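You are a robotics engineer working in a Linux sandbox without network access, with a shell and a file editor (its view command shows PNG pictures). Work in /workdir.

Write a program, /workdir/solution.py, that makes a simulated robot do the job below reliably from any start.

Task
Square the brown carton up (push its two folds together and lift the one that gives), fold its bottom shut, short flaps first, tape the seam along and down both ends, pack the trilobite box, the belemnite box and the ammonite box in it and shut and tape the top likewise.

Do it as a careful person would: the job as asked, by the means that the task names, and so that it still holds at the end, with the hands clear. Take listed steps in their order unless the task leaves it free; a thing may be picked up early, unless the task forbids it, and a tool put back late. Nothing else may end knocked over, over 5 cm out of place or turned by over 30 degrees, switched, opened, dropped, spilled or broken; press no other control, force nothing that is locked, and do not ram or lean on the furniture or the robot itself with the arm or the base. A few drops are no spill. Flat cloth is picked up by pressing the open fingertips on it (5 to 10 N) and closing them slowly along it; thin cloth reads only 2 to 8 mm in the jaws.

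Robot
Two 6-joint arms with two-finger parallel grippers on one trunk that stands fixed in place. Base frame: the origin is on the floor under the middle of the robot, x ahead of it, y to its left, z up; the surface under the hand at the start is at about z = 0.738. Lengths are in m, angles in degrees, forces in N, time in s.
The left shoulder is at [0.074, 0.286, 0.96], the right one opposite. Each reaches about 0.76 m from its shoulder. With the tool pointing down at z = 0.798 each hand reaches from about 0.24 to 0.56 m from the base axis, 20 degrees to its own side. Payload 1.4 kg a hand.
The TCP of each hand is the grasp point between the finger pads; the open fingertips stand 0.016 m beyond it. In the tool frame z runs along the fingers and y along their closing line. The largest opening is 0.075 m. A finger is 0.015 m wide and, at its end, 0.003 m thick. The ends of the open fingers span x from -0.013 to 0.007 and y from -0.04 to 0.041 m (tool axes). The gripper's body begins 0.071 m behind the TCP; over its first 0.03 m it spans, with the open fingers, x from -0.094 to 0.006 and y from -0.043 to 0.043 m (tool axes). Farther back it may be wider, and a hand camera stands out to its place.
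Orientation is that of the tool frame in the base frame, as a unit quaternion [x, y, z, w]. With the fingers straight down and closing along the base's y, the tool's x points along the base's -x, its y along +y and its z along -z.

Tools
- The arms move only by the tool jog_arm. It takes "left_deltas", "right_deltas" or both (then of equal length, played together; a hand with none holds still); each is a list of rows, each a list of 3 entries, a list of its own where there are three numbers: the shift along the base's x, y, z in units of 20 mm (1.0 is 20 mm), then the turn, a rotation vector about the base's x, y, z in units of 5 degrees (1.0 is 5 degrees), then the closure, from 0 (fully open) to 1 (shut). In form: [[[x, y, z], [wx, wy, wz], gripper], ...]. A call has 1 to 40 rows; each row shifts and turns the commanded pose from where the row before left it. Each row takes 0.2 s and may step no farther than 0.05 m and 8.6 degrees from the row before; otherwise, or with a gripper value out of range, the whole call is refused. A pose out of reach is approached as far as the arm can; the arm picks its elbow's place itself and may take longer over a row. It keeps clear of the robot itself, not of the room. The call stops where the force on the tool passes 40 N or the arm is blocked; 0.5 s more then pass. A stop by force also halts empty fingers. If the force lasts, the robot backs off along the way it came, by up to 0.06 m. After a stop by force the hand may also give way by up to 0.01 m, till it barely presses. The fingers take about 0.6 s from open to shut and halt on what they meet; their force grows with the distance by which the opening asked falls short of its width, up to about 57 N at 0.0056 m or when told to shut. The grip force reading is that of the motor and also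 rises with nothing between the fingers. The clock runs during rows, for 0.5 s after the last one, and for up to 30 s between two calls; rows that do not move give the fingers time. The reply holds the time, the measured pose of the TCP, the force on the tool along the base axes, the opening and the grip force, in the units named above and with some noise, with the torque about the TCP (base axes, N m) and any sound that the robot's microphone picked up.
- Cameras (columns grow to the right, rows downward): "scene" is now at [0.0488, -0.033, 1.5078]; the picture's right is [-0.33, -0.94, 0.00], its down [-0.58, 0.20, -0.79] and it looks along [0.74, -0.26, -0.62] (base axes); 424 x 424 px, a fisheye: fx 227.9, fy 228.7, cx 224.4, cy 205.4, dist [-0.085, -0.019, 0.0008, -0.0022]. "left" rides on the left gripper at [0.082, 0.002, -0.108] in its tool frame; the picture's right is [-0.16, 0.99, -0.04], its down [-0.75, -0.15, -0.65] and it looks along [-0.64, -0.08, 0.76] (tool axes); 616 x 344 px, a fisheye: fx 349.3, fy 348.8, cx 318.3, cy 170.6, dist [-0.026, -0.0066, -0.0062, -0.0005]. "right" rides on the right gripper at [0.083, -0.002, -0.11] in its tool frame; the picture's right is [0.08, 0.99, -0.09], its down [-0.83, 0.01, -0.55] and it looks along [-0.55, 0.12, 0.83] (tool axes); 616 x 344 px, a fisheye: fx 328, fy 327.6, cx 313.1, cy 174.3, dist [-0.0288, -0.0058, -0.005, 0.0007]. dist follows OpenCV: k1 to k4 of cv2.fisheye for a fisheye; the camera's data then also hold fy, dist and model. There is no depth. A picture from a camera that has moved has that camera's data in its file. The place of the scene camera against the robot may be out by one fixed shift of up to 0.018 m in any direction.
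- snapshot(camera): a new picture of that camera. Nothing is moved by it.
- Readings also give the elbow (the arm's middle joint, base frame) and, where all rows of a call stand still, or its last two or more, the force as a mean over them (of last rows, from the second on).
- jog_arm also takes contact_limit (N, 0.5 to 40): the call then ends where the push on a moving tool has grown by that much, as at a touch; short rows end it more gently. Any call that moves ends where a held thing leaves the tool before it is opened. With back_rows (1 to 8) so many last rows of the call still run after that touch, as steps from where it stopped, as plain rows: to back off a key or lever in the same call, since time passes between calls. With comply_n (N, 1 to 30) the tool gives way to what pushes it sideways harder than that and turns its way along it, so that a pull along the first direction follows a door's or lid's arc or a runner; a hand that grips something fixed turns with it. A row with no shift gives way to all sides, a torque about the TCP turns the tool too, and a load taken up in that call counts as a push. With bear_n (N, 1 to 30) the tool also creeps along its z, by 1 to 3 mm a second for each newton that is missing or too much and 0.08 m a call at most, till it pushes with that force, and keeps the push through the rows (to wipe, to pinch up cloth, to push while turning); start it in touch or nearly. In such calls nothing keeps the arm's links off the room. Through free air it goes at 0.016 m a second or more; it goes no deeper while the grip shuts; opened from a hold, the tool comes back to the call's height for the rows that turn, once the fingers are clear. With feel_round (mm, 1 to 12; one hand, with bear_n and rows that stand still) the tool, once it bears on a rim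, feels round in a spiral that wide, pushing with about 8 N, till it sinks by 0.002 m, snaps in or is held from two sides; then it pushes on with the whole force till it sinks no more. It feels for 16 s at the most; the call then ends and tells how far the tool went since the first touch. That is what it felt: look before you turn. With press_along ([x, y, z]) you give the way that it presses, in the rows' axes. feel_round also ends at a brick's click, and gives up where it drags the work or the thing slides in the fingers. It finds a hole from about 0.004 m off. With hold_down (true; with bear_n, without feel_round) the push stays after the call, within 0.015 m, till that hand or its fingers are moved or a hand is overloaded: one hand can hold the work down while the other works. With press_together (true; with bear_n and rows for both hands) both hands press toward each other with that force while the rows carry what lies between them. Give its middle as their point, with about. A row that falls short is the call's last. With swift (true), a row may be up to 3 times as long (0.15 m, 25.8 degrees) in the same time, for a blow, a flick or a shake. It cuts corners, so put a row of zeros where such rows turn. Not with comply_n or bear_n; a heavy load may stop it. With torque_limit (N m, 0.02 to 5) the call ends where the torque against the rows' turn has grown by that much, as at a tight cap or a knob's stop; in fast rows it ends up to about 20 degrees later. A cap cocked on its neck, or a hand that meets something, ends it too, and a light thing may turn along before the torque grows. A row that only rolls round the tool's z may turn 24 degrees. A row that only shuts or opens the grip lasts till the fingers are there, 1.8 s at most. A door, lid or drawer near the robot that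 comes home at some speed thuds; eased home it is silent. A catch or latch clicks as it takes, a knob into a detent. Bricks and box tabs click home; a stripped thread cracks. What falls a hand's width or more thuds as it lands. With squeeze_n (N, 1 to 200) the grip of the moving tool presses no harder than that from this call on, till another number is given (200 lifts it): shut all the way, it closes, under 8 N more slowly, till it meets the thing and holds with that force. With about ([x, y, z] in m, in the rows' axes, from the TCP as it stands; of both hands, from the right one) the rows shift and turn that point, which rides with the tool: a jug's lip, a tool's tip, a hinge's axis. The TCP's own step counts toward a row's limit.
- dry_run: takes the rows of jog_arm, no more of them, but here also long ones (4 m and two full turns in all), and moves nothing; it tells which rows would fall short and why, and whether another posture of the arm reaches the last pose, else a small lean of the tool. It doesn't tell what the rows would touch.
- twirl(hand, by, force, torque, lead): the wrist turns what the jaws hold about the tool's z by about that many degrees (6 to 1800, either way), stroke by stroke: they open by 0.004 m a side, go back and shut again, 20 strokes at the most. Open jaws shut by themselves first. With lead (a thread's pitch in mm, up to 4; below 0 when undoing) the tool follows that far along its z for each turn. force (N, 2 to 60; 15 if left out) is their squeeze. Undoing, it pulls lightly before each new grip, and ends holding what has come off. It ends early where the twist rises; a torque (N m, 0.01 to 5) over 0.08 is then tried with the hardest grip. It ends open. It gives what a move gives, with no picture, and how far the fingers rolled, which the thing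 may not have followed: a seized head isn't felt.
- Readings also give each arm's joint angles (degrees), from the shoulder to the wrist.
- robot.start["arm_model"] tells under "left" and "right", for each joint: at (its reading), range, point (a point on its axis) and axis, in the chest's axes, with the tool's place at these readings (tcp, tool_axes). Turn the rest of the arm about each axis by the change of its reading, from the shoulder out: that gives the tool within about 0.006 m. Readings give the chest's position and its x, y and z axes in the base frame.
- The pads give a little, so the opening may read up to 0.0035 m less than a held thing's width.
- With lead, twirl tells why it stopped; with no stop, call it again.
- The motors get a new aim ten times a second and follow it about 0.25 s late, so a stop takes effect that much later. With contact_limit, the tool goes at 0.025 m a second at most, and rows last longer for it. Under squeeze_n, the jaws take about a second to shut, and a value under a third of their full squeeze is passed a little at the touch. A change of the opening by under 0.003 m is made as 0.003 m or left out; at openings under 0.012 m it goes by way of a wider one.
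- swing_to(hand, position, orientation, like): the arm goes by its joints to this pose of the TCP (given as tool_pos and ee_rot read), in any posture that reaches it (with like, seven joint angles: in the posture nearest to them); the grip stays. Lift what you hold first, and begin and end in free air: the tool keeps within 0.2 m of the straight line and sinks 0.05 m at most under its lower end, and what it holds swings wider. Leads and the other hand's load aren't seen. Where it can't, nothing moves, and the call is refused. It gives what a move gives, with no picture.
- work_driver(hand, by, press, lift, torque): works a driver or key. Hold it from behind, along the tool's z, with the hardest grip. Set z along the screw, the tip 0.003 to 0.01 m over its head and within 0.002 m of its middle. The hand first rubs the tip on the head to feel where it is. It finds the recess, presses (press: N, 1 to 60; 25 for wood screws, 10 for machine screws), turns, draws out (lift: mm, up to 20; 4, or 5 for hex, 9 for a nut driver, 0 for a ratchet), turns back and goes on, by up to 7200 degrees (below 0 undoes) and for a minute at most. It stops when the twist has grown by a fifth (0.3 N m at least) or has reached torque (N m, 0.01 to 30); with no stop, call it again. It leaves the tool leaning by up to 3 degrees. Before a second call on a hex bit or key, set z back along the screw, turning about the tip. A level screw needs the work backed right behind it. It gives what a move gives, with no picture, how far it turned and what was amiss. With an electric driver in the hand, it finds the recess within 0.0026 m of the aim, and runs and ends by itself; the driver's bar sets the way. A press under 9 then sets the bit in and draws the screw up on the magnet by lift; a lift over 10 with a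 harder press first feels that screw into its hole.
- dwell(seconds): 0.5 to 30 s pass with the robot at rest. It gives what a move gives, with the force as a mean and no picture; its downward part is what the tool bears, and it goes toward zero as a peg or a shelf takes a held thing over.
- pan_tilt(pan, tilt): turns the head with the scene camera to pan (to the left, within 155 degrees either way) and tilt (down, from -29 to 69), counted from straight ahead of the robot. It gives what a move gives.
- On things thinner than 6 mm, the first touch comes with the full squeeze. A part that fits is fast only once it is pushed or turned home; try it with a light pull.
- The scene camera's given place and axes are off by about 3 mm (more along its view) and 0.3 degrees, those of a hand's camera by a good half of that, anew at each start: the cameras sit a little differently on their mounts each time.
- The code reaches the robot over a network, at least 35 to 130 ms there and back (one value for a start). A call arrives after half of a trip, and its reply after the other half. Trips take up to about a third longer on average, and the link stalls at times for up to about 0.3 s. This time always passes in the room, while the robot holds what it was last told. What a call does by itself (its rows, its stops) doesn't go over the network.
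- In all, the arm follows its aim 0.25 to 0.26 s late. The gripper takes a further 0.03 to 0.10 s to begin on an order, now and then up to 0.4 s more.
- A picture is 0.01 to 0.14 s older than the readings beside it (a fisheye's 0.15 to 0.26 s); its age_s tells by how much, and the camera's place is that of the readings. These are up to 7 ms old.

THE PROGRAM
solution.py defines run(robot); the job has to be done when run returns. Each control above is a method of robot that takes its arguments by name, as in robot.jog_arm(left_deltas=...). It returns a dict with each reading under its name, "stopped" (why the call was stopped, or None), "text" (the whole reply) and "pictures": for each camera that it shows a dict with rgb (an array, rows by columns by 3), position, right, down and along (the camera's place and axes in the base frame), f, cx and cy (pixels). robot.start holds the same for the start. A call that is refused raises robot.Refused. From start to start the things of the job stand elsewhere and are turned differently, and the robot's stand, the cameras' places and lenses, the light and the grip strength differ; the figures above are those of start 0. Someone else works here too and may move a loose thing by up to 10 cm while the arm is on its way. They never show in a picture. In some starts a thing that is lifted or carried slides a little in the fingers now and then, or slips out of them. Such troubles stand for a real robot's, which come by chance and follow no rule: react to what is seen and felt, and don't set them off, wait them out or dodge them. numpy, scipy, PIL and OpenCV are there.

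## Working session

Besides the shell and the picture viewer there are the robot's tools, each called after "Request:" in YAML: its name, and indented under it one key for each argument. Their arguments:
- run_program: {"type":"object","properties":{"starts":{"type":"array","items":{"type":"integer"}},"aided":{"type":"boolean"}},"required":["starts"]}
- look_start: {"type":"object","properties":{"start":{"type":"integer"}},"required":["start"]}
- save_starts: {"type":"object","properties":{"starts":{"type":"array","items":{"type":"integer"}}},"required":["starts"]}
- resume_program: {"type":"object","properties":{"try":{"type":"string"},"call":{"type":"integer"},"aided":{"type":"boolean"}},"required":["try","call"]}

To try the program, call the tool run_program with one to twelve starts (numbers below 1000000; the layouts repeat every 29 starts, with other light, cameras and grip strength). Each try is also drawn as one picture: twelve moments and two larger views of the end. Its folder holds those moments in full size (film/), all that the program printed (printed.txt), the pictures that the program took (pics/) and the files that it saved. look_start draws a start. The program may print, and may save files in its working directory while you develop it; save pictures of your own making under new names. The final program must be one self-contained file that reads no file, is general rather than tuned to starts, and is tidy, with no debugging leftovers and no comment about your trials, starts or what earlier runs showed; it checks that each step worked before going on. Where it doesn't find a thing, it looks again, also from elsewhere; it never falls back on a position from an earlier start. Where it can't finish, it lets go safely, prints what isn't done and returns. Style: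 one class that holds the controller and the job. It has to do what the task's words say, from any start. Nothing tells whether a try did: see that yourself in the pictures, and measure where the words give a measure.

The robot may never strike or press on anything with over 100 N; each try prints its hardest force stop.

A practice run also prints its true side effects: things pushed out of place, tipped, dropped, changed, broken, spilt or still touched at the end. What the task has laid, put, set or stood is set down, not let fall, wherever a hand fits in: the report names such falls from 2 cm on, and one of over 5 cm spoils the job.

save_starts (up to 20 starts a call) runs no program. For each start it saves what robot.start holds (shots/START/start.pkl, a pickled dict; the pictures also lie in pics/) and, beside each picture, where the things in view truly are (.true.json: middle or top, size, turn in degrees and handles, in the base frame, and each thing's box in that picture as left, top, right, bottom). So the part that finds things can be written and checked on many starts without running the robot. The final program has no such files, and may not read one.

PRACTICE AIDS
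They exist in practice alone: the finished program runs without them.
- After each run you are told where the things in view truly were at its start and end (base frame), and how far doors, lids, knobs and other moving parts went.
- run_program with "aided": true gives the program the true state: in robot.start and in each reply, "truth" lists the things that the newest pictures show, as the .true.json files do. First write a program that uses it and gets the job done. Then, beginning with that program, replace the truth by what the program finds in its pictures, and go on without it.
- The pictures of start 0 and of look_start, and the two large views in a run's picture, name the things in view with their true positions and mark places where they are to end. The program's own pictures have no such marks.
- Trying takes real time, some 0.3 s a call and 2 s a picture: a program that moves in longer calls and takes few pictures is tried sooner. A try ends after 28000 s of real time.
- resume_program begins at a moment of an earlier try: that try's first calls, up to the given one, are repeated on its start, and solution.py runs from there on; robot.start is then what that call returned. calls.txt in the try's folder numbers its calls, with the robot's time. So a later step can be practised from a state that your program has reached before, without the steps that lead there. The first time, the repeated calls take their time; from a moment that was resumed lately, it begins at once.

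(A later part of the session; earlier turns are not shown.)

```bash
cd /workdir && cat src/m_motion.py && cat dev/dev3.py dev/mk2.sh dev/re dev/sum dev/lr
```

```text
class Trouble(Exception):
    """A step could not be done."""


class Slip(Trouble):
    """A thing has slipped out of the fingers."""


class Packer:
    def __init__(self, robot):
        self.robot = robot
        self.reading = robot.start
        self.offset = {hand: np.zeros(6) for hand in SIDE}
        self.shift = {hand: np.zeros(3) for hand in SIDE}
        self.load = {hand: (0.0, TCP) for hand in SIDE}
        self.closure = {hand: 0.0 for hand in SIDE}
        self.cargo = {hand: () for hand in SIDE}
        self.bracket = {hand: np.zeros(3) for hand in SIDE}
        self.obstacles = {"stand": [STAND, POST]}
        self.sight, self.table, self.brown, self.light = np.zeros(3), 0.74, 0.35, 0.6
        self.form = Form("flat", UPENDED, (0, 0, 0, 0), 0.0)
        self.carton = self.gun = self.felt = self.backdrop = None
        self.spot = self.parking = self.gun_home = None
        self.boxes, self.taken = {}, {}
        self.sent, self.goal, self.slack, self.aim = {}, {}, {}, {}
        for hand in SIDE:
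            self.resync(hand)

    # ------------------------------------------------------------------ motion

    def call(self, name, **arguments):
        reply = getattr(self.robot, name)(**arguments)
        if "left_tool_pos" in reply:
            self.reading = reply
        return reply

    def joints(self, hand):
        return np.delete(np.array(self.reading[hand + "_joint angles"], float), 2)

    def width(self, hand):
        return self.reading[hand + "_grip_width"]

    def torques(self, hand, q, push=TCP, point=TIP):
        """Joint torques from the arm's own weight, and from its load and its push at a point of the tool."""
        p, axes, points, hinges = forward(hand, q)
        centres = np.array([points[1:3].mean(0), points[2:4].mean(0), points[4], points[4] + 0.035 * axes[:, 2],
                            p + axes @ [-0.04, 0, -0.09]])
        weights = np.triu(np.ones((6, 6)))[:, 1:] * [12.8, 9.8, 4.4, 3.4, 7.4]
        own = np.cross(weights @ centres - weights.sum(1)[:, None] * points, -Z)
        weight, centre = self.load[hand]
        outer = np.cross(p + axes @ centre - points, -weight * Z) - np.cross(p + axes @ point - points, push)
        return (own * hinges).sum(1), (outer * hinges).sum(1)

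    def true_pose(self, hand, q):
        p, axes = forward(hand, q + self.offset[hand] + FLEX * sum(self.torques(hand, q)))[:2]
        return p + self.shift[hand], axes

    def pose(self, hand, point=TCP):
        """Where a point of the tool truly is, and the tool's axes."""
        p, axes = self.true_pose(hand, self.joints(hand))
        return p + axes @ point, axes

    def aimed(self, hand, point=TCP):
        p, axes = self.aim[hand][:2]
        return p + axes @ point, axes

    def resync(self, hand):
        self.sent[hand] = np.array(self.reading[hand + "_tool_pos"]), from_quaternion(self.reading[hand + "_ee_rot"])
        self.goal[hand], self.slack[hand] = self.joints(hand), np.zeros(6)
        self.aim[hand] = (*self.pose(hand), np.zeros(3), TIP)

    def recover(self, hand):
        """After a stop the commanded pose isn't known: command the pose in which the hand is."""
        self.resync(hand)
        try:
            self.call("swing_to", hand=hand, position=list(self.reading[hand + "_tool_pos"]),
                      orientation=list(self.reading[hand + "_ee_rot"]), like=list(self.reading[hand + "_joint angles"]))
        except self.robot.Refused:
            pass

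    def margin(self, hand, p, axes, point=TCP):
        """Degrees left to the nearest joint limit in these poses."""
        return joint_margin(inverse(hand, p - axes @ point - self.shift[hand], axes) - self.offset[hand])

    def balls(self, hand, p, axes, opening):
        centres, radii = arm_balls(hand, p - self.shift[hand], axes, opening, self.cargo[hand])
        return centres + self.shift[hand], radii

    def gaps(self, hand, p, axes, opening=0.0, other=False, touch=(), **instead):
        """Room between the arm in these poses and the obstacles, of which the fingertips may touch some, and the other arm."""
        centres, radii = self.balls(hand, p, axes, opening)
        worth = np.clip(0.12 / np.linalg.norm(centres - (p + axes @ TIP)[..., None, :], axis=-1), 1, 3)
        room = {}
        for name, boxes in {**self.obstacles, **instead}.items():
            if boxes:
                gaps = (np.min([box_distance(centres, box) for box in boxes], 0) - radii) * worth
                room[name] = gaps[..., 8 * (name in touch):].min(-1)
        if other:
            theirs, sizes = self.balls(MATE[hand], *other[:2], self.width(MATE[hand]))
            apart = (centres ** 2).sum(-1)[..., None] - 2 * centres @ theirs.T + (theirs ** 2).sum(-1)
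            room["arm"] = (np.sqrt(np.abs(apart)) - radii[:, None] - sizes).min((-1, -2))
        return room

    def ease(self, hand, p, axes, point=TIP, touch=("table", "carton"), **more):
        """How comfortable poses are: below 0 they can't be taken, at 1 there is room to spare."""
        p = p - axes @ point
        axes = np.broadcast_to(axes, p.shape + (3,))
        ease = np.minimum(self.margin(hand, p, axes) / 15, 1)
        able = ease > -0.5
        if able.any():
            room = np.min(list(self.gaps(hand, p[able], axes[able], touch=touch, **more).values()), 0)
            ease[able] = np.minimum(ease[able], room / 0.025)
        ease[~able] -= 5
        return ease

    def stance(self, hand, positions, liked, point=TIP, **more):
        """The tool axes, near those that are liked, in which all these positions are easiest; and that ease."""
        ease = self.ease(hand, np.array(positions)[:, None], TILTS @ liked, point, **more).min(0)
        best = np.argmax(np.minimum(ease, 0.25 + ease / 4) - TILTED / 70)
        return TILTS[best] @ liked, ease[best]

    def reachable(self, hand, p, axes, point):
        """The axes, tilted no more than need be, with which a point of the tool gets to a position."""
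        for _ in range(25):
            if self.margin(hand, p, axes, point) > 1.5:
                break
            axes = least(NUDGES @ axes, -self.margin(hand, p, NUDGES @ axes, point))
        return axes

    def wanted_joints(self, hand, aim):
        """The readings that belong to an aim, and how far the motors give under its forces."""
        q = inverse(hand, aim[0] - self.shift[hand], aim[1])
        own, outer = self.torques(hand, q, *aim[2:])
        return q - self.offset[hand] - FLEX * (own + outer), COMPLIANCE * outer

    def bows(self, hand, *ends):
        """Ever wider ways between two poses, by evenly turning joints, as positions and axes."""
        t, top = np.linspace(0, np.pi, 25)[:, None], max(p[2] for p, _ in ends)
        for level, rise, back in BOWS:
            lifted = [np.r_[p[:2], max(p[2], top + level)] for p, _ in ends]
            q0, q1 = (inverse(hand, p - self.shift[hand], end[1]) for p, end in zip(lifted, ends))
            plain, turns = map(np.array, zip(*[forward(hand, q)[:2] for q in q0 + (q1 - q0) * (1 - np.cos(t)) / 2]))
            bow = plain + self.shift[hand] + np.sin(t) * (rise * Z + back * unit((shoulder(hand) - plain) * [1, 1, 0]))
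            path = np.vstack([np.linspace(ends[0][0], bow[0], 5, False), bow, np.linspace(bow[-1], ends[1][0], 6)[1:]])
            turns = np.vstack([[ends[0][1]] * 5, turns, [ends[1][1]] * 5])
            yaw, bend = (inverse(hand, path - self.shift[hand], turns) - self.offset[hand]).T[[0, 3]]
            relief = np.minimum(0.7 * lack(np.max([*bend[[0, -1]], JOINT_HIGH[3] - 10]), bend), 40)
            yield path, rot("z", SIDE[hand] * yaw) @ rot("y", -relief) @ rot("z", -SIDE[hand] * yaw) @ turns

    def route(self, hand, p, axes, other):
        """Aims that lead to a pose in a bow that clears the obstacles."""
        opening, options = max(self.width(hand), (1 - self.closure[hand]) * OPENING), []
        for path, turns in self.bows(hand, self.aim[hand][:2], (p, axes)):
            room = np.array([*self.gaps(hand, path, turns, opening, other).values(), self.margin(hand, path, turns) / 200])
            wanted = np.min([room[:, end, None] + np.linalg.norm(path - path[end], axis=1) / 8 for end in (0, -1)], 0)
            options.append(((np.minimum(wanted, 0.035) - room).max() + len(options) / 4000, path, turns))
            if options[-1][0] < 0.008:
                break
        _, path, turns = min(options, key=lambda option: option[0])
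        q = inverse(hand, path - self.shift[hand], turns)
        spins = [np.linalg.norm(turn_of(b @ a.T)) for a, b in zip(turns, turns[1:])]
        rows = np.max([np.linalg.norm(np.diff(path, axis=0), axis=1) * 175, spins, np.abs(np.diff(q, axis=0)).max(1)], 0)
        rows = np.r_[0, np.cumsum(rows + 1e-6)] / (5 if self.load[hand][0] else 6.7)
        t = np.linspace(0, 1, int(rows[-1]) + 3)[1:]
        q = np.transpose([np.interp((t - np.sin(2 * np.pi * t) / 25) * rows[-1], rows, joint) for joint in q.T])
        return [(p + self.shift[hand], axes, TCP, TIP) for p, axes in (forward(hand, row)[:2] for row in q)]

    def command(self, hand, aim):
        """The pose to send for an aim: past it by what the joints give and by their friction."""
        q, give = self.wanted_joints(hand, aim)
        goal = q - give / max(1, np.abs(give).max() / 21)
        change = goal - self.goal[hand]
        self.slack[hand] += np.minimum(np.abs(change) / 0.25, 1) * (np.sign(change) * FRICTION - self.slack[hand])
        self.goal[hand], self.aim[hand] = goal, aim
        return forward(hand, np.clip(goal + self.slack[hand], JOINT_LOW, JOINT_HIGH))[:2]

    def play(self, paths, **options):
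        """Run the hands' aims together; False if the robot stopped short."""
        rows = {hand: [] for hand in paths}
        for i in range(max(map(len, paths.values()))):
            steps = {}
            for hand, path in paths.items():
                p, axes = self.command(hand, path[min(i, len(path) - 1)])
                steps[hand] = (p - self.sent[hand][0]) / 0.02, turn_of(axes @ self.sent[hand][1].T) / 5
                self.sent[hand] = p, axes
            parts = int(max(max(np.linalg.norm(d) / 2.45, np.linalg.norm(w) / 1.69) for d, w in steps.values())) + 1
            for hand, (d, w) in steps.items():
                rows[hand] += [[(d / parts).tolist(), (w / parts).tolist(), float(self.closure[hand])]] * parts
        for i in range(0, len(rows[hand]), 40):
            reply = self.call("jog_arm", **{hand + "_deltas": rows[hand][i:i + 40] for hand in paths}, **options)
            short = SIDE if reply["stopped"] else paths if any("out of reach" in key for key in reply) else ()
            for hand in short:
                self.recover(hand)
            for hand, (name, width, _) in self.taken.items():
                if self.width(hand) < 0.6 * width or "left the tool" in str(reply["stopped"]):
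                    self.let_go(hand, OPENING)
                    raise Slip(f"the {name} slips out of the fingers")
            if short:
                return False
        return True

    def sweep(self, stops, point=TIP, step=0.03, turn=6.0, **options):
        """Lead a point of each hand's tool straight through its (position, axes[, push]) stops, the hands in step."""
        paths = {hand: [self.aim[hand]] for hand in stops}
        for together in zip(*stops.values()):
            starts = [(p + axes @ point, axes, push) for p, axes, push, _ in (path[-1] for path in paths.values())]
            legs = np.array([[stop[0] - p, turn_of(stop[1] @ axes.T), (stop[2] if len(stop) > 2 else TCP) - push]
                             for stop, (p, axes, push) in zip(together, starts)])
            count = int((np.linalg.norm(legs, axis=-1) / [step, turn, 3]).max() - 1e-6) + 1
            for t in np.arange(1, count + 1) / count:
                for hand, (p, axes, push), (shift, spin, more) in zip(paths, starts, legs * t):
                    axes = self.reachable(hand, p + shift, turn_by(spin) @ axes, point)
                    paths[hand].append((p + shift - axes @ point, axes, push + more, point))
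        return self.play({hand: path[1:] for hand, path in paths.items()}, **options)

    def move(self, hand, *stops, **options):
        return self.sweep({hand: stops}, **options)

    def nudge(self, hand, by, push=TCP, point=TIP, **options):
        p, axes = self.aimed(hand, point)
        return self.move(hand, (p + by, axes, push), point=point, **options)

    def travel(self, goals, point=TIP, pause=0):
        """Take a point of each hand's tool through free air to a position, with these axes."""
        goals = {hand: (p, self.reachable(hand, p, axes, point)) for hand, (p, axes) in goals.items()}
        for _ in range(2):
            paths = {hand: self.route(hand, p - axes @ point, axes, len(goals) == 1 and self.aim[MATE[hand]])
                     for hand, (p, axes) in goals.items()}
            if self.play({hand: path + path[-1:] * pause for hand, path in paths.items()}):
                return
            for hand in goals:
                self.nudge(hand, 0.04 * Z)
        raise Trouble("the arm's way is blocked")

    def rest(self, *hands, out=35):
        """Take hands to the side, out of the scene camera's way."""
        self.travel({hand: (shoulder(hand) + rot("z", -out * SIDE[hand]) @ [0.27, 0, 0.03],
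                            rot("z", -out * SIDE[hand]) @ rot("y", -15) @ DOWN) for hand in hands})

    def jaws(self, hand, opening, **options):
        self.closure[hand] = float(np.clip(1 - opening / OPENING, 0, 1))
        self.play({hand: [self.aim[hand]]}, **options)

    def miss(self, hand, point=TIP):
        return self.pose(hand, point)[0] - self.aimed(hand, point)[0]

    def settle(self, *hands, point=TIP, within=0.0015, tries=3):
        """Work off what friction leaves between aim and pose, in free air."""
        for _ in range(tries):
            late = [hand for hand in hands if np.linalg.norm(self.miss(hand, point)) > within]
            if not late:
                return
            for hand in late:
                error = self.wanted_joints(hand, self.aim[hand])[0] - self.joints(hand)
                slack = self.slack[hand]
                onward = np.where(error * slack > 0, slack + error * [1, 1, 1, 0.6, 0.6, 0.6], np.sign(error) * FRICTION * 0.8)
                self.slack[hand] = np.where(np.abs(error) > [0.1, 0.1, 0.12, 0.2, 0.2, 0.4], np.clip(onward, -3, 3), slack)
            self.play({hand: [self.aim[hand]] for hand in late})



import pickle, glob, time, sys
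A=np.array
def r3(v,n=3): return str(np.round(np.asarray(v,float),n).tolist()).replace('.0,',',').replace('.0]',']').replace(', ',',').replace('-0,','0,').replace('-0]','0]')
def mm(p): p=A(p,float); return r3(np.r_[p[:3]*1e3,p[3:]],0).replace(',nan','')
class Dev(Packer):
    SKIP=('robot','reading','logf','recf')
    def __init__(s,robot,run=None,n=None):
        s.n=0; s.truth={}; s.extra=''
        super().__init__(robot)
        if run: s.__dict__.update(pickle.load(open(glob.glob(f'/workdir/runs/{run}*/st/{n}.pkl')[0],'rb')))
        s.form=Form(*s.form); s.logf=open('log.txt','w'); import os; os.makedirs('st',exist_ok=True)
        for t in robot.start.get('truth') or []: s.truth[t['name']]=dict(t,n=s.n)
    def log(s,*a): print(*a,file=s.logf,flush=True)
    def peek(s,camera='scene'): s.call('snapshot',camera=camera)
    def note(s,*a): s.log('  note',*[('%.3g'%v if isinstance(v,float) else r3(v) if isinstance(v,np.ndarray) else v) for v in a])
    def track(s,*a):
        old=s.carton; r=super().track(*a); t=s.true_carton() if s.truth else None
        s.log('  seen',mm(s.carton[:2]),'%.0f'%s.carton[3],'moved %.0f'%(r*1e3),'sk%.0f'%s.form.skew*int(abs(s.form.skew)>4.5),'q%.2f'%s.q,'' if t is None else 'err'+mm((s.carton-t[:4])[:2])+'%.0f'%wrap(s.carton[3]-t[3],180)); return r
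    def match(s,*a):
        r=super().match(*a); s.q=r[2]; return r
    def go(s,first=0,last=99):
        try:
            for i,(name,f) in list(enumerate(s.steps()))[first:last+1]:
                s.log('==',i,name,'call',s.n); s.began=s.n; f()
                if i!=1: s.peek()
            s.log('== DONE')
        except (Trouble,s.robot.Refused) as e: s.log('TROUBLE',e)
        except Exception as e:
            import traceback; s.log('TROUBLE crash',traceback.format_exc()[-500:].replace('\n',' '))
    def force(s,h,point=None):
        q=s.joints(h); point=s.aim[h][3] if point is None else point; t0=s.torques(h,q,TCP,point)[1]
        J=np.transpose([s.torques(h,q,e,point)[1]-t0 for e in np.eye(3)])*COMPLIANCE[:,None]
        return np.linalg.lstsq(J,q-s.goal[h]-COMPLIANCE*t0,rcond=None)[0]
    def where(s):
        f=sys._getframe(2); o=[]
        while f:
            if f.f_code.co_name not in('sweep','move','nudge','<lambda>','<listcomp>','call','play','look','run','<module>','wrapped') and 'self' in f.f_locals and f.f_locals['self'] is s: o.append(f.f_code.co_name)
            f=f.f_back
        return '<'.join(o[:2])
    def call(s,name,**a):
        r=super().call(name,**a); s.n+=1
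        for t in r.get('truth') or []: s.truth[t['name']]=dict(t,n=s.n)
        if name in('snapshot','dwell'):
            st={k:v for k,v in s.__dict__.items() if k not in s.SKIP}; st['form']=tuple(s.form)
            if name=='snapshot':
                c=a['camera']; d=r['pictures'][c]; st['shot']=(c,d,{k:v for k,v in s.reading.items() if k not in('pictures','text','truth')},s.where())
                cv2.imwrite(f'v{s.n:03d}_{c}.png',d['rgb'][...,::-1]); s.log('  #',s.n,c,s.change())
            pickle.dump(st,open(f'st/{s.n}.pkl','wb'))
        if name=='swing_to': s.log('  SWING',s.n,a['hand'],r.get('stopped'))
        if name=='jog_arm':
            ex=' '.join(k[:24]+':'+str(v)[:60] for k,v in r.items() if not k.startswith(('left_','right_','chest','head','left joints','right joints')) and k not in('t','text','truth','pictures','stopped') and v and 'so far' not in k and 'stopped' not in k)
            s.extra=('STOP '+r['stopped'][10:110] if r['stopped'] else '')+ex
        return r
    def play(s,paths,**o):
        aims={h:p[-1] for h,p in paths.items()}; warn={}
        for h,p in paths.items():
            P,R=A([a[0] for a in p]),A([a[1] for a in p]); m=s.margin(h,P,R).min()
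            if m<0: warn[h[0]+':MARGIN']=round(m)
            for k,g in s.gaps(h,P,R,max(s.width(h)*bool(s.load[h][0]),(1-s.closure[h])*.075),len(paths)==1 and s.aim[MATE[h]],('table','carton','gun')).items():
                if g.min()<0 and (k!='carton' or 'travel' in s.where()): warn[h[0]+':'+k]=round(g.min()*1e3)
        ok=super().play(paths,**o)
        if warn: s.extra+=' NEAR '+str(warn)
        s.log(s.n,f"t{s.reading['t']:.0f}",s.where(),' | '.join(f"{h[0]} {mm(s.pose(h,a[3])[0])} e{mm(s.pose(h,a[3])[0]-a[0]-a[1]@a[3])}{' F'+r3(s.force(h),0) if np.any(a[2]) else ''} w{s.width(h)*1e3:.0f} q{r3(s.joints(h),0)}" for h,a in aims.items()),s.extra+s.change())
        return ok
    def true_carton(s):
        T=s.truth; n=max(t.get('n',0) for t in T.values()); c=T['brown carton']; F={k[13:]:A(t['centre']) for k,t in T.items() if t.get('n',0)==n and k.startswith('brown') and 'centre' in t}
        P=[(F[a]+F[b])/2 for a,b in(('','back wall'),('left wall','right wall'),*[(f'{i} {e} flap',f'{j} {e} flap') for e in('top','bottom') for i,j in(('left','right'),('front','back'))]) if a in F and b in F]
        return np.r_[P[0] if P else [np.nan]*3,[wrap(c['yaw']+90),c['tilt']] if '' in F else [np.nan]*2]
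    def change(s):
        T=s.truth
        if 'brown carton' not in T: return ''
        now={'C':mm(s.true_carton()),**{''.join(w[0] for w in k.split()[2:]):'%.0f'%(t['now']+1e-3) for k,t in T.items() if 'now' in t and 'back wall' not in k and 'right wall' not in k}}
        now.update({k.split()[-1][:3] if 'box' not in k else k[:3]:mm(np.r_[t['centre'],t.get('yaw',0),t.get('tilt',0)]) for k,t in T.items() if 'brown' not in k and 'centre' in t})
        now={k:v.replace('-0','0') for k,v in now.items()}; old=getattr(s,'shown',now); s.shown=now
        return ''.join(f' {k}={v}' for k,v in now.items() if old.get(k,v)!=v)
def traced(*names):
    def short(v):
        if isinstance(v,dict): return '{'+' '.join(f'{k[:4]}:{short(x)}' for k,x in v.items())+'}' if 'rgb' not in v else 'view'
        if isinstance(v,np.ndarray): return mm(v) if v.ndim==1 and len(v)>2 else 'z'+r3(v[:,2],2)+'x'+r3(v[:,0],2) if v.shape==(3,3) else r3(v) if v.size<3 else '..'
        if isinstance(v,(tuple,list)): return '('+' '.join(map(short,v[:6]))+')'
        return '%.3g'%v if isinstance(v,(float,np.floating)) else str(v)[:12]
    for name in names:
        def make(name):
            def wrapped(s,*a,**k):
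                t=time.process_time(); r=getattr(Packer,name)(s,*a,**k); t=time.process_time()-t
                s.log('!',name,short(r),'%.1fs'%t if t>.5 else ''); return r
            return wrapped
        setattr(Dev,name,make(name))
#!/bin/bash
cd /workdir; (cat src/*.py dev/dev3.py; cat) > solution.py; python3 -c "import solution"
#!/bin/bash
cd /workdir; sed -n '/^traced(/,$p' solution.py > /tmp/body.py && dev/mk2.sh < /tmp/body.py
#!/usr/bin/env python3
"""sum [n | run numbers] : a few lines for each of the last n runs"""
import sys,glob,re,collections,numpy as np
R=sorted(glob.glob('/workdir/runs/*_start*')); a=sys.argv[1:] or ['1']
R=R[-int(a[0]):] if len(a[0])<3 else [r for r in R if r.split('/')[-1][:3] in a]
for D in R:
    try: L=open(D+'/log.txt').read().splitlines()
    except OSError: print(D[14:],open(D+'/printed.txt').read()[-300:]); continue
    step='';out=[];E=[];marks=[];n=0;near={};c=collections.Counter();t=0
    for l in L:
        m=re.match(r'(\d+) t(\d+) (\S+)',l)
        if m: n,t,w=int(m[1]),m[2],m[3]
        if l.startswith('=='): step=l.split()[1]; marks.append(l.split()[-1])
        m=re.search(r'seen.*moved (\d+).*q(\S+) ?(err\[(-?\d+),(-?\d+)\](\S+))?',l)
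        if m:
            if m[3] and (m[6]!='nan' or int(step)>2): E.append((int(m[4]),int(m[5])))
            if float(m[2])<.6 or int(m[1])>25 or m[3] and (m[6]!='nan' or int(step)>2) and np.hypot(*E[-1])>13: out.append(f'{n}:seen mv{m[1]} q{m[2]} {m[3] or ""}')
        if 'STOP' in l: out.append(f'{n}:{w} '+l[l.index('STOP'):][:70])
        if 'out of reach' in l: out.append(f'{n}:{w} reach')
        if 'thud' in l: out.append(f'{n}:thud')
        if l.startswith('TROUBLE'): out.append(l[-260:])
        if l.startswith('!') and l.split()[2:3]==['False']: c[step+l.split()[1]+'F']+=1
        if l.startswith('! lay_strip'): c['strips']+=1
        if l.startswith('! plan_box'): c['picks']+=1
        if l.startswith('! plan_stand'): c['stands']+=1
        if l.startswith('! plan_short'): c['shorts']+=1
        if l.startswith('! plan_long'): c['longs']+=1
        if 'travel<flank' in l: c['flanks']+=1
        if l.startswith('  note [') and 'is_taped' in w:
            v=eval(l[7:]); out.append('tape%d/%.2f'%(len(v),min(v+[9])))
        for k,v in re.findall(r"'(\w:[^']*)': (-\d+)",l):
            if int(v)<-8 and 'pick_up' not in w and not('put_down' in w and 'board' in k): near[w.split('<')[-1][:7]+k[:5]]=v
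    norm=dict(strips=4,stands=2,shorts=4,longs=4)
    print(D[14:],f'L{int(D.split("start")[1])%29} t{t}','['+' '.join(marks[2:])+']','err',np.median(E,0) if E else '',*[f'{k}={v}' for k,v in c.items() if norm.get(k)!=v],*[k+v for k,v in near.items()])
    if out: print('    '+'; '.join(out if len(out)<14 else out[:11]+['...']+out[-2:]))
#!/bin/bash
# lr RUN from to : log lines of these calls
awk -v a=$2 -v b=$3 '/^[0-9]+ t/{n=$1} n>=a&&n<=b' $(ls -d /workdir/runs/*$1* | tail -n 1)/log.txt | sed -E "s/ w0//g; s/sweep<//; s/<(fold_flaps|lay_strip|shove|pack|square_up)//; s/ (ftf|btf|ltf|rtf)=-?[0-4]\b//g; s/ +/ /g; ${Q:-s/ q\[[^]]*\]//g}" | grep -vE "^ # [0-9]* (scene|left|right) *$|${4:-settle}" | cut -c1-${W:-180}
```

```bash
cd /workdir && cat src/c_sight.py src/n_look.py
```

```text
# Pictures. A view is a picture with its camera's place, axes and lens.
def view_of(picture):
    u, _, v = np.linalg.svd(np.array([picture[key] for key in ("right", "down", "along")], float).T)
    return {"rgb": np.asarray(picture["rgb"], np.float32), "position": np.array(picture["position"], float),
            "axes": u @ v, "focus": np.array([picture["f"], picture["fy"]]),
            "middle": np.array([picture["cx"], picture["cy"]]), "lens": np.r_[picture["dist"][::-1], 1]}


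def project(view, points):
    q = (points - view["position"]) @ view["axes"]
    radius = np.hypot(q[..., 0], q[..., 1]) + 1e-9
    angle = np.arctan2(radius, q[..., 2])
    bent = angle * np.polyval(view["lens"], np.minimum(angle, 1.2) ** 2)
    return q[..., :2] * (bent / radius)[..., None] * view["focus"] + view["middle"]


def ground(view, pixels, z):
    """Where the rays through these pixels reach the height z."""
    m = (pixels - view["middle"]) / view["focus"]
    angle = bent = np.linalg.norm(m, axis=-1, keepdims=True) + 1e-9
    for _ in range(8):
        angle = bent / np.polyval(view["lens"], np.minimum(angle, 1.2) ** 2)
    rays = np.concatenate([m * np.sin(angle) / bent, np.cos(angle)], -1) @ view["axes"].T
    return view["position"] + rays * ((z - view["position"][2]) / rays[..., 2])[..., None]


def sample(image, pixels):
    """An image's values at these pixels; 0 outside it."""
    flat = pixels.reshape(-1, 2).astype(np.float32)
    rows = np.resize(flat, (len(flat) // 512 + 1, 512, 2))
    values = cv2.remap(image.astype(np.float32), rows, None, cv2.INTER_LINEAR)
    return values.reshape(-1, *image.shape[2:])[:len(flat)].reshape(pixels.shape[:-1] + image.shape[2:])


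def on_map(image, points):
    return sample(image, (points[..., 1::-1] - MAP[0, 0, 1::-1]) / CELL)


def spread(image, size):
    return cv2.dilate(image.astype(np.float32), cv2.getStructuringElement(cv2.MORPH_ELLIPSE, (size, size)))


def ramp(value, low, high):
    return np.clip((value - low) / (high - low), 0, 1)


def silhouette(view, boxes, corner=0, zoom=1, shape=None):
    mask = np.zeros(shape or view["rgb"].shape[:2], np.uint8)
    for outline in project(view, np.array([centre + (CORNERS * half) @ axes.T for centre, axes, half in boxes]).reshape(-1, 8, 3)):
        hull = cv2.convexHull(np.round(((outline - corner + 0.5) * zoom - 0.5) * 16).astype(np.int32))
        cv2.fillConvexPoly(mask, hull, 1, cv2.LINE_8, 4)
    return mask


def classify(view, table, brown):
    """Add to a view how much each pixel looks like felt, card, red plastic or paper, from 0 to 1."""
    rgb = view["rgb"] + 8
    spots = project(view, grid(np.arange(0.25, 0.62, 0.01), np.arange(-0.7, 0.3, 0.01), [table]))
    colours = sample(np.log(cv2.blur(rgb, (3, 3))), np.vstack([view["middle"], spots[sample(view["clear"], spots) > 0.99]]))
    redness = colours @ [1.2, -1, 0]
    felt = np.median(colours[redness <= np.percentile(redness, 40)], 0)
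    for _ in range(3):
        off = colours - felt
        felt = np.median([felt, *colours[(np.ptp(off, axis=1) < 0.12) & (np.abs(off.mean(1)) < 0.4)]], 0)
    tint = np.log(cv2.GaussianBlur(rgb, (0, 0), 0.6)) - felt
    red, blue, bright = tint[..., 0] - tint[..., 1], tint[..., 2] - tint[..., 1], tint.mean(-1)
    warmth = rgb[..., 0] - 1.2 * np.exp(felt[0] - felt[2]) * rgb[..., 2]
    view["tint"] = tint
    view["felt"] = ramp(np.hypot(red, blue), 0.2, 0.1) * ramp(np.abs(bright), 0.7, 0.45)
    view["card"] = spread(ramp(red - blue, 0.6 * brown, 0.75 * brown), 3) * ramp(warmth / np.maximum(spread(warmth, 3), 5), 0.15, 0.85)
    view["red"] = ramp(np.log(rgb[..., 0] * rgb[..., 1:].min(-1) / rgb[..., 1] ** 2), 0.08, 0.24)
    view["paper"] = ramp(bright, 0.35, 0.7)


def face_only(view, place):
    """The view without the brown things that are darker than the flat carton, which lies near this place."""
    pixels = project(view, at(place, grid(np.linspace(-0.07, 0.07, 6), np.linspace(-0.12, 0.12, 8), [0.01])))
    blue = view["tint"][..., 2]
    level = np.median(sample(blue, pixels)[np.argsort(sample(view["card"] * view["clear"], pixels) > 0.5, kind="stable")[-24:]])
    return dict(view, card=view["card"] * spread(ramp(blue - level, -0.42, -0.28), 3))


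def search(view, probes, places):
    """The place at which the probes (an image and points of the thing, each) read most, and its score, 1 at best."""
    readings = [sample(np.dstack([(2 * image - 1) * view["clear"], view["clear"]]), project(view, at_all(places, points))).mean(1)
                for image, points in probes]
    readings = np.array([reading[:, 0] / (0.15 + 0.85 * reading[:, 1]) for reading in readings])
    scores = (readings.mean(0) + readings.min(0)) / 2
    return places[scores.argmax()], scores.max()


def home_in(view, probes, places):
    for step in (0.008, 0.003, 0.001):
        place, score = search(view, probes, places)
        places = place + grid(*[np.arange(-2, 3) * step] * 2, [0], np.arange(-2, 3) * step * 400)
    return search(view, probes, places)


def fit(view, weights, shape, start, steps):
    """The parameters whose shape covers most weight, and the share that this is of all the weight around it."""
    cols, rows, width, height = cv2.boundingRect(spread(silhouette(view, shape(start)), 81).astype(np.uint8))
    window = cv2.resize(weights[rows:rows + height, cols:cols + width].astype(np.float32), None, fx=3, fy=3)

    def covered(parameters):
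        return window[silhouette(view, shape(parameters), (cols, rows), 3, window.shape) > 0]

    best, moves = np.array(start, float), np.diag(steps)[np.nonzero(steps)]
    most = covered(best).sum()
    for scale in 0.5 ** np.arange(6):
        for _ in range(8):
            before = most
            for move in np.vstack([moves, -moves]) * scale:
                gain = covered(best + move).sum()
                if gain > most:
                    best, most = best + move, gain
            if most == before:
                break
    return best, most / (window[window > 0].sum() + 500)


def edge_pixels(view, image, points, normals, reach):
    """Where a bright face gives way to dark near these points of its outline, the way out there, and which show it."""
    pixels = project(view, points)
    out = unit(project(view, points + 0.002 * normals) - pixels)
    offsets = np.arange(-reach - 4, reach + 4.1, 0.5)
    lines = pixels[:, None] + offsets[:, None] * out[:, None]
    light, clear = sample(cv2.GaussianBlur(image, (0, 0), 0.6), lines), sample(view["clear"], lines)
    light = np.maximum(light, 0.55 * light[:, :4].mean(1, keepdims=True))
    drop = (light[:, 4:-12] - light[:, 12:-4]) * clear[:, 14:-2] * np.linspace(1, 0.5, len(offsets) - 16)
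    around = drop.argmax(1)[:, None] + np.arange(2, 15)
    profile = np.take_along_axis(light, around, 1)
    slope = np.maximum(-np.diff(profile), 0) ** 2 + 1e-6
    found = pixels + out * ((offsets[around[:, 1:]] - 0.25) * slope).sum(1, keepdims=True) / slope.sum(1, keepdims=True)
    return found, out, (np.take_along_axis(clear, around, 1).min(1) > 0.99) & (profile[:, -1] < 0.7 * profile[:, 0])


def resect(view, place, shown):
    """The camera's pose from the flat carton that lies at a place and seems to lie at another, and how firmly that fixes it."""
    points, normals = flat_outline()
    points, normals, turn = at(place, points), normals @ frame(place)[1].T, rot("z", place[3] - shown[3])
    position, axes = place[:3] + turn @ (view["position"] - shown[:3]), turn @ view["axes"]
    solid = cv2.medianBlur((view["card"] * 255).astype(np.uint8), 15).astype(np.float32)

    def moved(by):
        return dict(view, position=position + by[:3] / 1000, axes=turn_by(by[3:6]) @ axes)

    def misfit(by):
        return np.r_[by / [30, 30, 30, 5, 5, 5, 0.5], ((project(moved(by), points[seen]) - pixels[seen]) * out[seen]).sum(1) + by[6]]

    change = np.zeros(7)
    for reach in (24, 24, 8, 4, 2):
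        pixels, out, seen = edge_pixels(moved(change), solid if reach > 4 else view["rgb"][..., 0], points, normals, reach)
        result = least_squares(misfit, change, loss="soft_l1", f_scale=reach / 4, max_nfev=15)
        change = result.x
    if (np.abs(result.fun[7:]) < 0.8).sum() < max(35, 0.85 * seen.sum()):
        return None
    doubt = np.linalg.inv(result.jac.T @ result.jac)[:6, :6] + np.diag([1.2] * 3 + [0.25] * 3) ** 2
    return moved(change)["position"], moved(change)["axes"], np.linalg.inv(np.linalg.cholesky(doubt))


def labels(view, centre, reach, step):
    """The white labels that lie at the height of this centre and near it: place, length and tint of each one's frame."""
    span = np.arange(-reach, reach, step)
    pixels = project(view, centre + grid(span, span, [0])).reshape(len(span), -1, 2)
    light = sample(view["rgb"].min(-1), pixels)
    closing = np.ones((int(0.007 / step) | 1,) * 2)
    white = cv2.morphologyEx(light, cv2.MORPH_CLOSE, closing)
    white = cv2.morphologyEx(white, cv2.MORPH_OPEN, cv2.getStructuringElement(cv2.MORPH_ELLIPSE, (int(0.012 / step) | 1,) * 2))
    white = (white > 0.76 * spread(white, int(0.024 / step) | 1)) & (white > 90)
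    found = []
    for contour in cv2.findContours(white.astype(np.uint8), cv2.RETR_LIST, cv2.CHAIN_APPROX_NONE)[0]:
        m = cv2.moments(contour)
        if m["m00"] * step ** 2 < 0.0008:
            continue
        spreads, ways = np.linalg.eigh(np.array([[m["mu02"], m["mu11"]], [m["mu11"], m["mu20"]]]) / m["m00"])
        width, length = (np.sqrt(12 * spreads) + 1) * step
        if 0.045 < length < 0.08 and 1.3 < length / width < 2.6 and m["m00"] > 0.9 * 12 * np.sqrt(spreads.prod()):
            middle = centre + np.array([m["m01"], m["m10"], 0]) / m["m00"] * step - [reach, reach, 0]
            place = np.r_[middle, wrap(heading(ways[:, 1]), 180)]
            lid, label = (np.median(sample(view["rgb"] + 8, project(view, at(place, border(length / 2 + d, width / 2 + d)))), 0)
                          for d in (0.006, -0.005))
            found.append((place, length, np.log(lid / label) - np.log(lid / label).mean()))
    return found



    # ------------------------------------------------------------------ sight

    def look(self, camera="scene"):
        return self.prepare(camera, self.call("snapshot", camera=camera)["pictures"][camera])

    def prepare(self, camera, picture):
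        """A view from where the camera truly is, in which the arms are marked."""
        view = dict(view_of(picture), camera=camera)
        if camera == "scene":
            view["position"] += self.sight
        else:
            p, axes = np.array(self.reading[camera + "_tool_pos"]), from_quaternion(self.reading[camera + "_ee_rot"])
            view["mount"], view["joints"] = ((view["position"] - p) @ axes, axes.T @ view["axes"]), self.joints(camera)
            self.set_camera(view)
        clear = 1 - silhouette(view, [(STAND[0] + y * Y, STAND[1], STAND[2] * [1, 0.1, 1])
                                      for y in np.arange(-0.42, 0.43, 0.07) if camera == "scene"])
        for hand in SIDE:
            centres, radii = self.balls(hand, *self.pose(hand), self.width(hand))
            limbs = np.linspace(centres[-1], [centres[-5], shoulder(hand) - 0.06 * Z], 12).reshape(-1, 3)
            centres, radii = np.vstack([centres, limbs]), np.r_[radii, [0.038] * 24] + (0.005 if hand == camera else 0.012)
            ahead = (centres - view["position"]) @ view["axes"]
            for pixel, radius, q in zip(project(view, centres), radii, ahead):
                if q[2] > radius:
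                    cv2.circle(clear, (int(pixel[0]), int(pixel[1])), int(view["focus"][0] * radius / np.linalg.norm(q)) + 1, 0, -1)
        view["clear"] = clear * (cv2.blur(view["rgb"].max(-1), (5, 5)) > 14)
        classify(view, self.table, self.brown if camera == "scene" else 0.35)
        return view

    def set_camera(self, view):
        p, axes = self.true_pose(view["camera"], view["joints"])
        view["position"], view["axes"] = p + axes @ (view["mount"][0] + self.bracket[view["camera"]]), axes @ view["mount"][1]

    def places(self, step=0.02, turns=range(0, 360, 15), near=None, reach=0.13):
        """Places to search: all over the table, or near one."""
        low, high = ([0.2, -0.85], [0.72, 0.42]) if near is None else (near[:2] - reach, near[:2] + reach)
        return grid(np.arange(low[0], high[0], step), np.arange(low[1], high[1], step), [self.table], turns)

    def spot_flat(self, view, near=None):
        """The place of the flat carton's middle, and how well it matches."""
        face = grid(np.linspace(-0.1, 0.1, 4), np.linspace(-0.155, 0.155, 5), [0.01])
        if near is None:
            felt = sample(view["felt"] * view["clear"], project(view, MAP + self.table * Z)) > 0.5
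            felt = cv2.medianBlur(felt.astype(np.uint8), 13)
            places = self.places(0.025, range(-60, 120, 10))
            places = places[on_map(cv2.fillConvexPoly(felt, cv2.convexHull(cv2.findNonZero(felt)), 1), places) > 0.5]
        else:
            places = self.places(0.01, near[3] + np.arange(-6, 7, 3), near, 0.06)
        probes = [(view["card"], face), (view["card"], border(0.108, 0.163, 0.01))]
        place = search(view, probes + [(view["felt"] if near is None else 1 - view["card"], border(0.14, 0.19))], places)[0]
        return home_in(view, probes + [(1 - view["card"], border(0.122, 0.177, 0.01))], self.places(0.008, place[3] + np.arange(-6, 7, 3), place, 0.028))

    def spot_gun(self, view):
        """The place under the gun's middle, and how well it matches."""
        thing, lift = 1 - view["felt"], GUN_HEIGHT * Z
        handle = HANDLE + lift + grid(np.linspace(-0.052, 0.045, 6), [0], [0.008])
        around = np.vstack([handle[:5] + 0.034 * Y, handle[:5] - 0.034 * Y, handle[:1] - 0.03 * X, ring(ROLL + lift, 0.09)[[2, 3, 7, 8]]])
        probes = [(spread(view["red"], 3), handle), (thing, ring(ROLL + lift, 0.046)), (view["felt"], around)]
        place, score = home_in(view, probes, self.places(0.015, range(-60, 121, 10)))
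        fitted = fit(view, (2 * thing - 1) * view["clear"], lambda p: placed(p + [0, 0, GUN_HEIGHT, 0], GUN), place, [0.004, 0.004, 0, 2])[0]
        return (fitted if np.linalg.norm(fitted[:2] - place[:2]) < 0.025 else place), score

    def spot_hub(self, view):
        """The gun's place from its red handle and hub in a view from close by, and how well it matches."""
        handle, hub = HANDLE + grid(np.linspace(-0.02, 0.055, 5), [0], [GUN_HEIGHT + 0.014]), ROLL + (GUN_HEIGHT + 0.026) * Z
        probes = [(view["red"], handle), (view["red"], ring(hub, 0.027)), (1 - view["red"], ring(hub, 0.047)),
                  (1 - view["red"], np.vstack([handle + 0.022 * Y, handle - 0.022 * Y]))]
        place, score = home_in(view, probes, self.places(0.008, self.gun[3] + np.arange(-20, 21, 5), self.gun, 0.04))
        return fit(view, (2 * view["red"] - 1) * view["clear"], lambda p: placed(p + [0, 0, GUN_HEIGHT, 0], RED_PARTS), place,
                   [0.002, 0.002, 0, 1])[0], score

    def spot_leaflet(self, view):
        across = np.linspace(-0.195, 0.195, 9)
        sides = grid([0.0, 0.02], [-0.23, 0.23], [0])
        return home_in(view, [(view["paper"], grid([0.005], across, [0.008])), (1 - view["felt"], grid([0.03], across, [0.09])),
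                              (view["felt"], np.vstack([grid([-0.009], across, [0]), sides]))],
                       grid(np.arange(0.44, 0.86, 0.007), np.arange(-0.55, 0.2, 0.025), [self.table], range(-36, 37, 4)))

    def spot_board(self, view):
        lids = np.array(list(self.boxes.values()))[:, :2]
        start = np.r_[lids.mean(0), self.table, heading(np.linalg.svd(lids - lids.mean(0))[2][1])]
        others = silhouette(view, sum((self.obstacles[name] for name in ("carton", *self.boxes)), []))
        return home_in(dict(view, clear=view["clear"] * (1 - others)),
                       [(view["card"], border(0.057, 0.136, 0.012)), (view["felt"], border(0.074, 0.152))],
                       self.places(0.006, start[3] + np.arange(-21, 22, 3), start, 0.045))[0]

    def spot_boxes(self, view, centre, reach, step):
        """The places of the lids at this height and their labels' lengths, by the boxes' names."""
        found = {}
        for place, length, tint in labels(view, centre, reach, step):
            likeness = {name: tint @ unit(colour) for name, colour in SPECIMENS.items()}
            name = max(likeness, key=likeness.get)
            if likeness[name] > max(0.45 * np.linalg.norm(SPECIMENS[name]), 0.7 * np.linalg.norm(tint), found.get(name, [0])[0]):
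                found[name] = likeness[name], place, length
        return {name: value[1:] for name, value in found.items()}

    def vantages(self, hand, target, count):
        """Poses, as unlike as may be, from which a hand's camera overlooks a target."""
        gaze = unit([-0.58, 0, 0.81])
        stances = STANCES[STANCES @ gaze @ Z < -0.72]
        poses = np.vstack([target - stances @ (CAMERA + distance * gaze) for distance in (0.32, 0.41)])
        stances = np.vstack([stances, stances])
        q = inverse(hand, poses, stances)
        able = np.nonzero((joint_margin(q) > 10) & (np.abs(q[:, [0, 5]]).max(1) < 65))[0]
        ease = self.ease(hand, poses[able] - 0.03 * Z, stances[able], TCP, (), opening=OPENING)
        able = able[ease > ease.max() - 0.1]
        unlike = np.linalg.norm((q[able, None] - q[able]) * [1, 1, 1, 1, 1, 0.3], axis=-1)
        picks = [unlike.sum(1).argmax()]
        while len(picks) < count:
            picks.append(unlike[picks].min(0).argmax())
        return [(poses[i], stances[i]) for i in sorted(able[picks], key=lambda i: q[i, 4])]

    def calibrate(self, views, place):
        """Find the errors of both arms from their views of the flat carton; return its true place."""
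        faces = [face_only(view, place) for view in views]
        fixes = [(view, resect(face, place, self.spot_flat(face, place)[0])) for view, face in zip(views, faces)]
        fixes = [(view, *fix) for view, fix in fixes if fix]
        if min(sum(fix[0]["camera"] == hand for fix in fixes) for hand in SIDE) < 2:
            return None
        spreads = np.r_[0.015, 0.015, 0.01, 3, ([0.8, 0.7, 0.7, 4, 1.2, 2] + [0.002] * 3 + [0.0013] * 3) * 2]

        def misfit(guess):
            values, misfits = guess * spreads, [guess]
            for hand, own in zip(SIDE, values[4:].reshape(2, 12)):
                home = shoulder(hand) + 0.25 * X
                self.offset[hand], self.shift[hand], self.bracket[hand] = own[:6], TCP, own[9:]
                self.shift[hand] = own[6:9] + home - self.true_pose(hand, inverse(hand, home, DOWN))[0]
            for view, position, axes, firmness in fixes:
                self.set_camera(view)
                off = at(np.r_[place[:3], 0] + values[:4], position - place[:3]) - view["position"]
                misfits.append(firmness @ np.r_[off * 1000, turn_of(rot("z", values[3]) @ axes @ view["axes"].T)])
            return np.concatenate(misfits)

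        guess = least_squares(misfit, np.zeros(len(spreads)), loss="soft_l1", f_scale=2.5, max_nfev=10, ftol=1e-3).x
        misfit(guess)
        return place + guess[:4] * spreads[:4]

    def take_stock(self, view):
        """Note where the things and the free felt are; False if something isn't seen."""
        place, score = self.spot_flat(view)
        gun, gun_score = self.spot_gun(view)
        boxes = self.spot_boxes(view, np.array([0.45, 0.0, self.table + BOARD_HEIGHT + BOX_HEIGHT]), 0.45, 0.0015)
        if score < 0.3 or gun_score < 0.4 or len(boxes) < len(SPECIMENS):
            return False
        red, self.light, blue = np.median(sample(view["tint"], project(view, at(place, border(0.08, 0.12)))), 0)
        self.brown = red - blue
        classify(view, self.table, self.brown)
        face = face_only(view, place)
        weights = (2 * face["card"] - 1) * view["clear"]
        self.set_carton(fit(view, weights - 0.6 * cv2.blur(weights, (9, 9)), lambda p: placed(p, FLAT), self.spot_flat(face, place)[0],
                            [0.003, 0.003, 0, 1])[0])
        self.set_gun(gun)
        for name, (lid, _) in boxes.items():
            self.set_box(name, lid)
        self.obstacles.update(table=placed([0, 0, self.table, 0], TABLE), board=placed(self.spot_board(view), BOARD),
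                              leaflet=placed(self.spot_leaflet(view)[0], LEAFLET))
        movable = spread(silhouette(view, self.obstacles["carton"] + self.obstacles["gun"]
                                    + placed(gun, [([0.11, -0.03, 0.03], np.eye(3), [0.045, 0.03, 0.03])])), 7)
        self.backdrop = spread((view["card"] > 0.3) * (1 - movable), 7)
        felt = sample(np.maximum(view["felt"] * view["clear"], movable), project(view, MAP + self.table * Z)) > 0.2
        felt = cv2.medianBlur(felt.astype(np.uint8), 5)
        self.felt = (cv2.distanceTransform(felt, cv2.DIST_L2, 5) - cv2.distanceTransform(1 - felt, cv2.DIST_L2, 5)) * CELL
        return True

    def survey(self):
        """Find the things, and tie both arms and the scene camera to the flat carton."""
        for more, (pan, tilt) in enumerate(((-20, 58), (-10, 62), (-30, 54), (-15, 50))):
            self.rest(*SIDE, out=80 + 4 * more)
            self.call("pan_tilt", pan=pan, tilt=tilt)
            scene, views = self.look(), []
            if not self.take_stock(scene):
                continue
            for hand in SIDE:
                for pose in self.vantages(hand, self.carton[:3], 4 + more):
                    self.travel({hand: pose}, TCP, pause=3)
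                    views.append(self.look(hand))
                self.rest(hand)
            place = self.calibrate(views, self.carton) if self.track() < 0.008 else None
            if place is None:
                continue
            self.aim = {hand: (*self.pose(hand), TCP, TIP) for hand in SIDE}
            error, ray = place[:3] - ground(scene, project(scene, self.carton[:3]), place[2]), unit(place[:3] - scene["position"])
            self.table, self.sight = place[2], self.sight + error - ray * (error @ ray)
            scene["position"] += error - ray * (error @ ray)
            if self.take_stock(scene):
                slots = grid([-0.1, -0.08, -0.06, 0.06, 0.08, 0.1], [(LONG - SHORT) / 2], [0.012])
                return self.set_carton(min((place, place - [0, 0, 0, 180]), key=lambda own: sum(
                    sample((view["tint"][..., 0] - 0.5) * view["clear"], project(view, at(own, slots))).sum() for view in views)))
        raise Trouble("the carton, the boxes and the tape gun were not all found")

    def set_carton(self, place, **changes):
        self.carton, self.form = np.array(place, float), self.form._replace(**changes)
        self.obstacles["carton"] = placed(self.carton, carton_shape(self.form))

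    def set_gun(self, place):
        self.gun, self.obstacles["gun"] = place, placed(place + [0, 0, GUN_HEIGHT, 0], GUN)

    def set_box(self, name, place):
        self.boxes[name], self.obstacles[name] = place, placed(place, BOX)

    def match(self, view, place, form):
        """The place and form, near these, in which the carton fits the card in a scene view, and how well."""
        others = sum((self.obstacles.get(name, []) for name in ("gun", "board", *self.boxes)), [])
        weights = np.minimum(2 * view["card"] - 1, 1 - self.backdrop) * view["clear"] * (1 - spread(silhouette(view, others), 5))
        found = np.r_[place, form.skew]
        for _ in range(4):
            before = found
            found, quality = fit(view, weights, lambda p: placed(p, carton_shape(form._replace(skew=p[4]))), before,
                                 [0.008, 0.008, 0, 4, 8 * (form.rim == UPENDED and min(form.flaps[:2]) < 45)])
            if apart(found - before) < 0.01:
                break
        return found[:4], form._replace(skew=found[4]), quality

    def track(self, view=None):
        """Look where the carton is; return how far that is from where it was thought to be."""
        before = self.carton
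        place, form, quality = self.match(view or self.look(), before, self.form)
        self.set_carton(place, skew=form.skew)
        return apart(place - before)

    def is_open(self, view):
        """Whether one looks into the standing carton, which is darker inside than card that faces up."""
        mouth = at(self.carton, grid([-0.03, 0, 0.03], np.linspace(-0.08, 0.08, 9), [self.form.rim + FLAP]))
        return np.median(sample(view["tint"], project(view, mouth))) < self.light - 0.45

    def stripe(self, view, line):
        """How much the carton differs in tint from the card on either side, at those points of a line that are in view."""
        pixels = project(view, at(self.carton, line + grid([-0.048, -0.04, -0.008, 0.008, 0.04, 0.048], [0], [0])[:, None]))
        near, middle, far = sample(cv2.blur(view["tint"], (3, 3)), pixels).reshape(3, 2, -1, 3).mean(1)
        return np.linalg.norm([middle - near, middle - far], axis=-1).min(0)[sample(view["clear"], pixels).min(0) > 0.5]

    def room(self, places, outline, *skip):
        """How far an outline at these places stays from the other things, and how far within the felt."""
        points = at_all(places, outline)
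        boxes = [box for name, own in self.obstacles.items() if name not in ("table", *skip) for box in own]
        return (np.min([box_distance(points, box).min(1) for box in boxes], 0),
                on_map(self.felt + 1, points).min(1) - 1)
```

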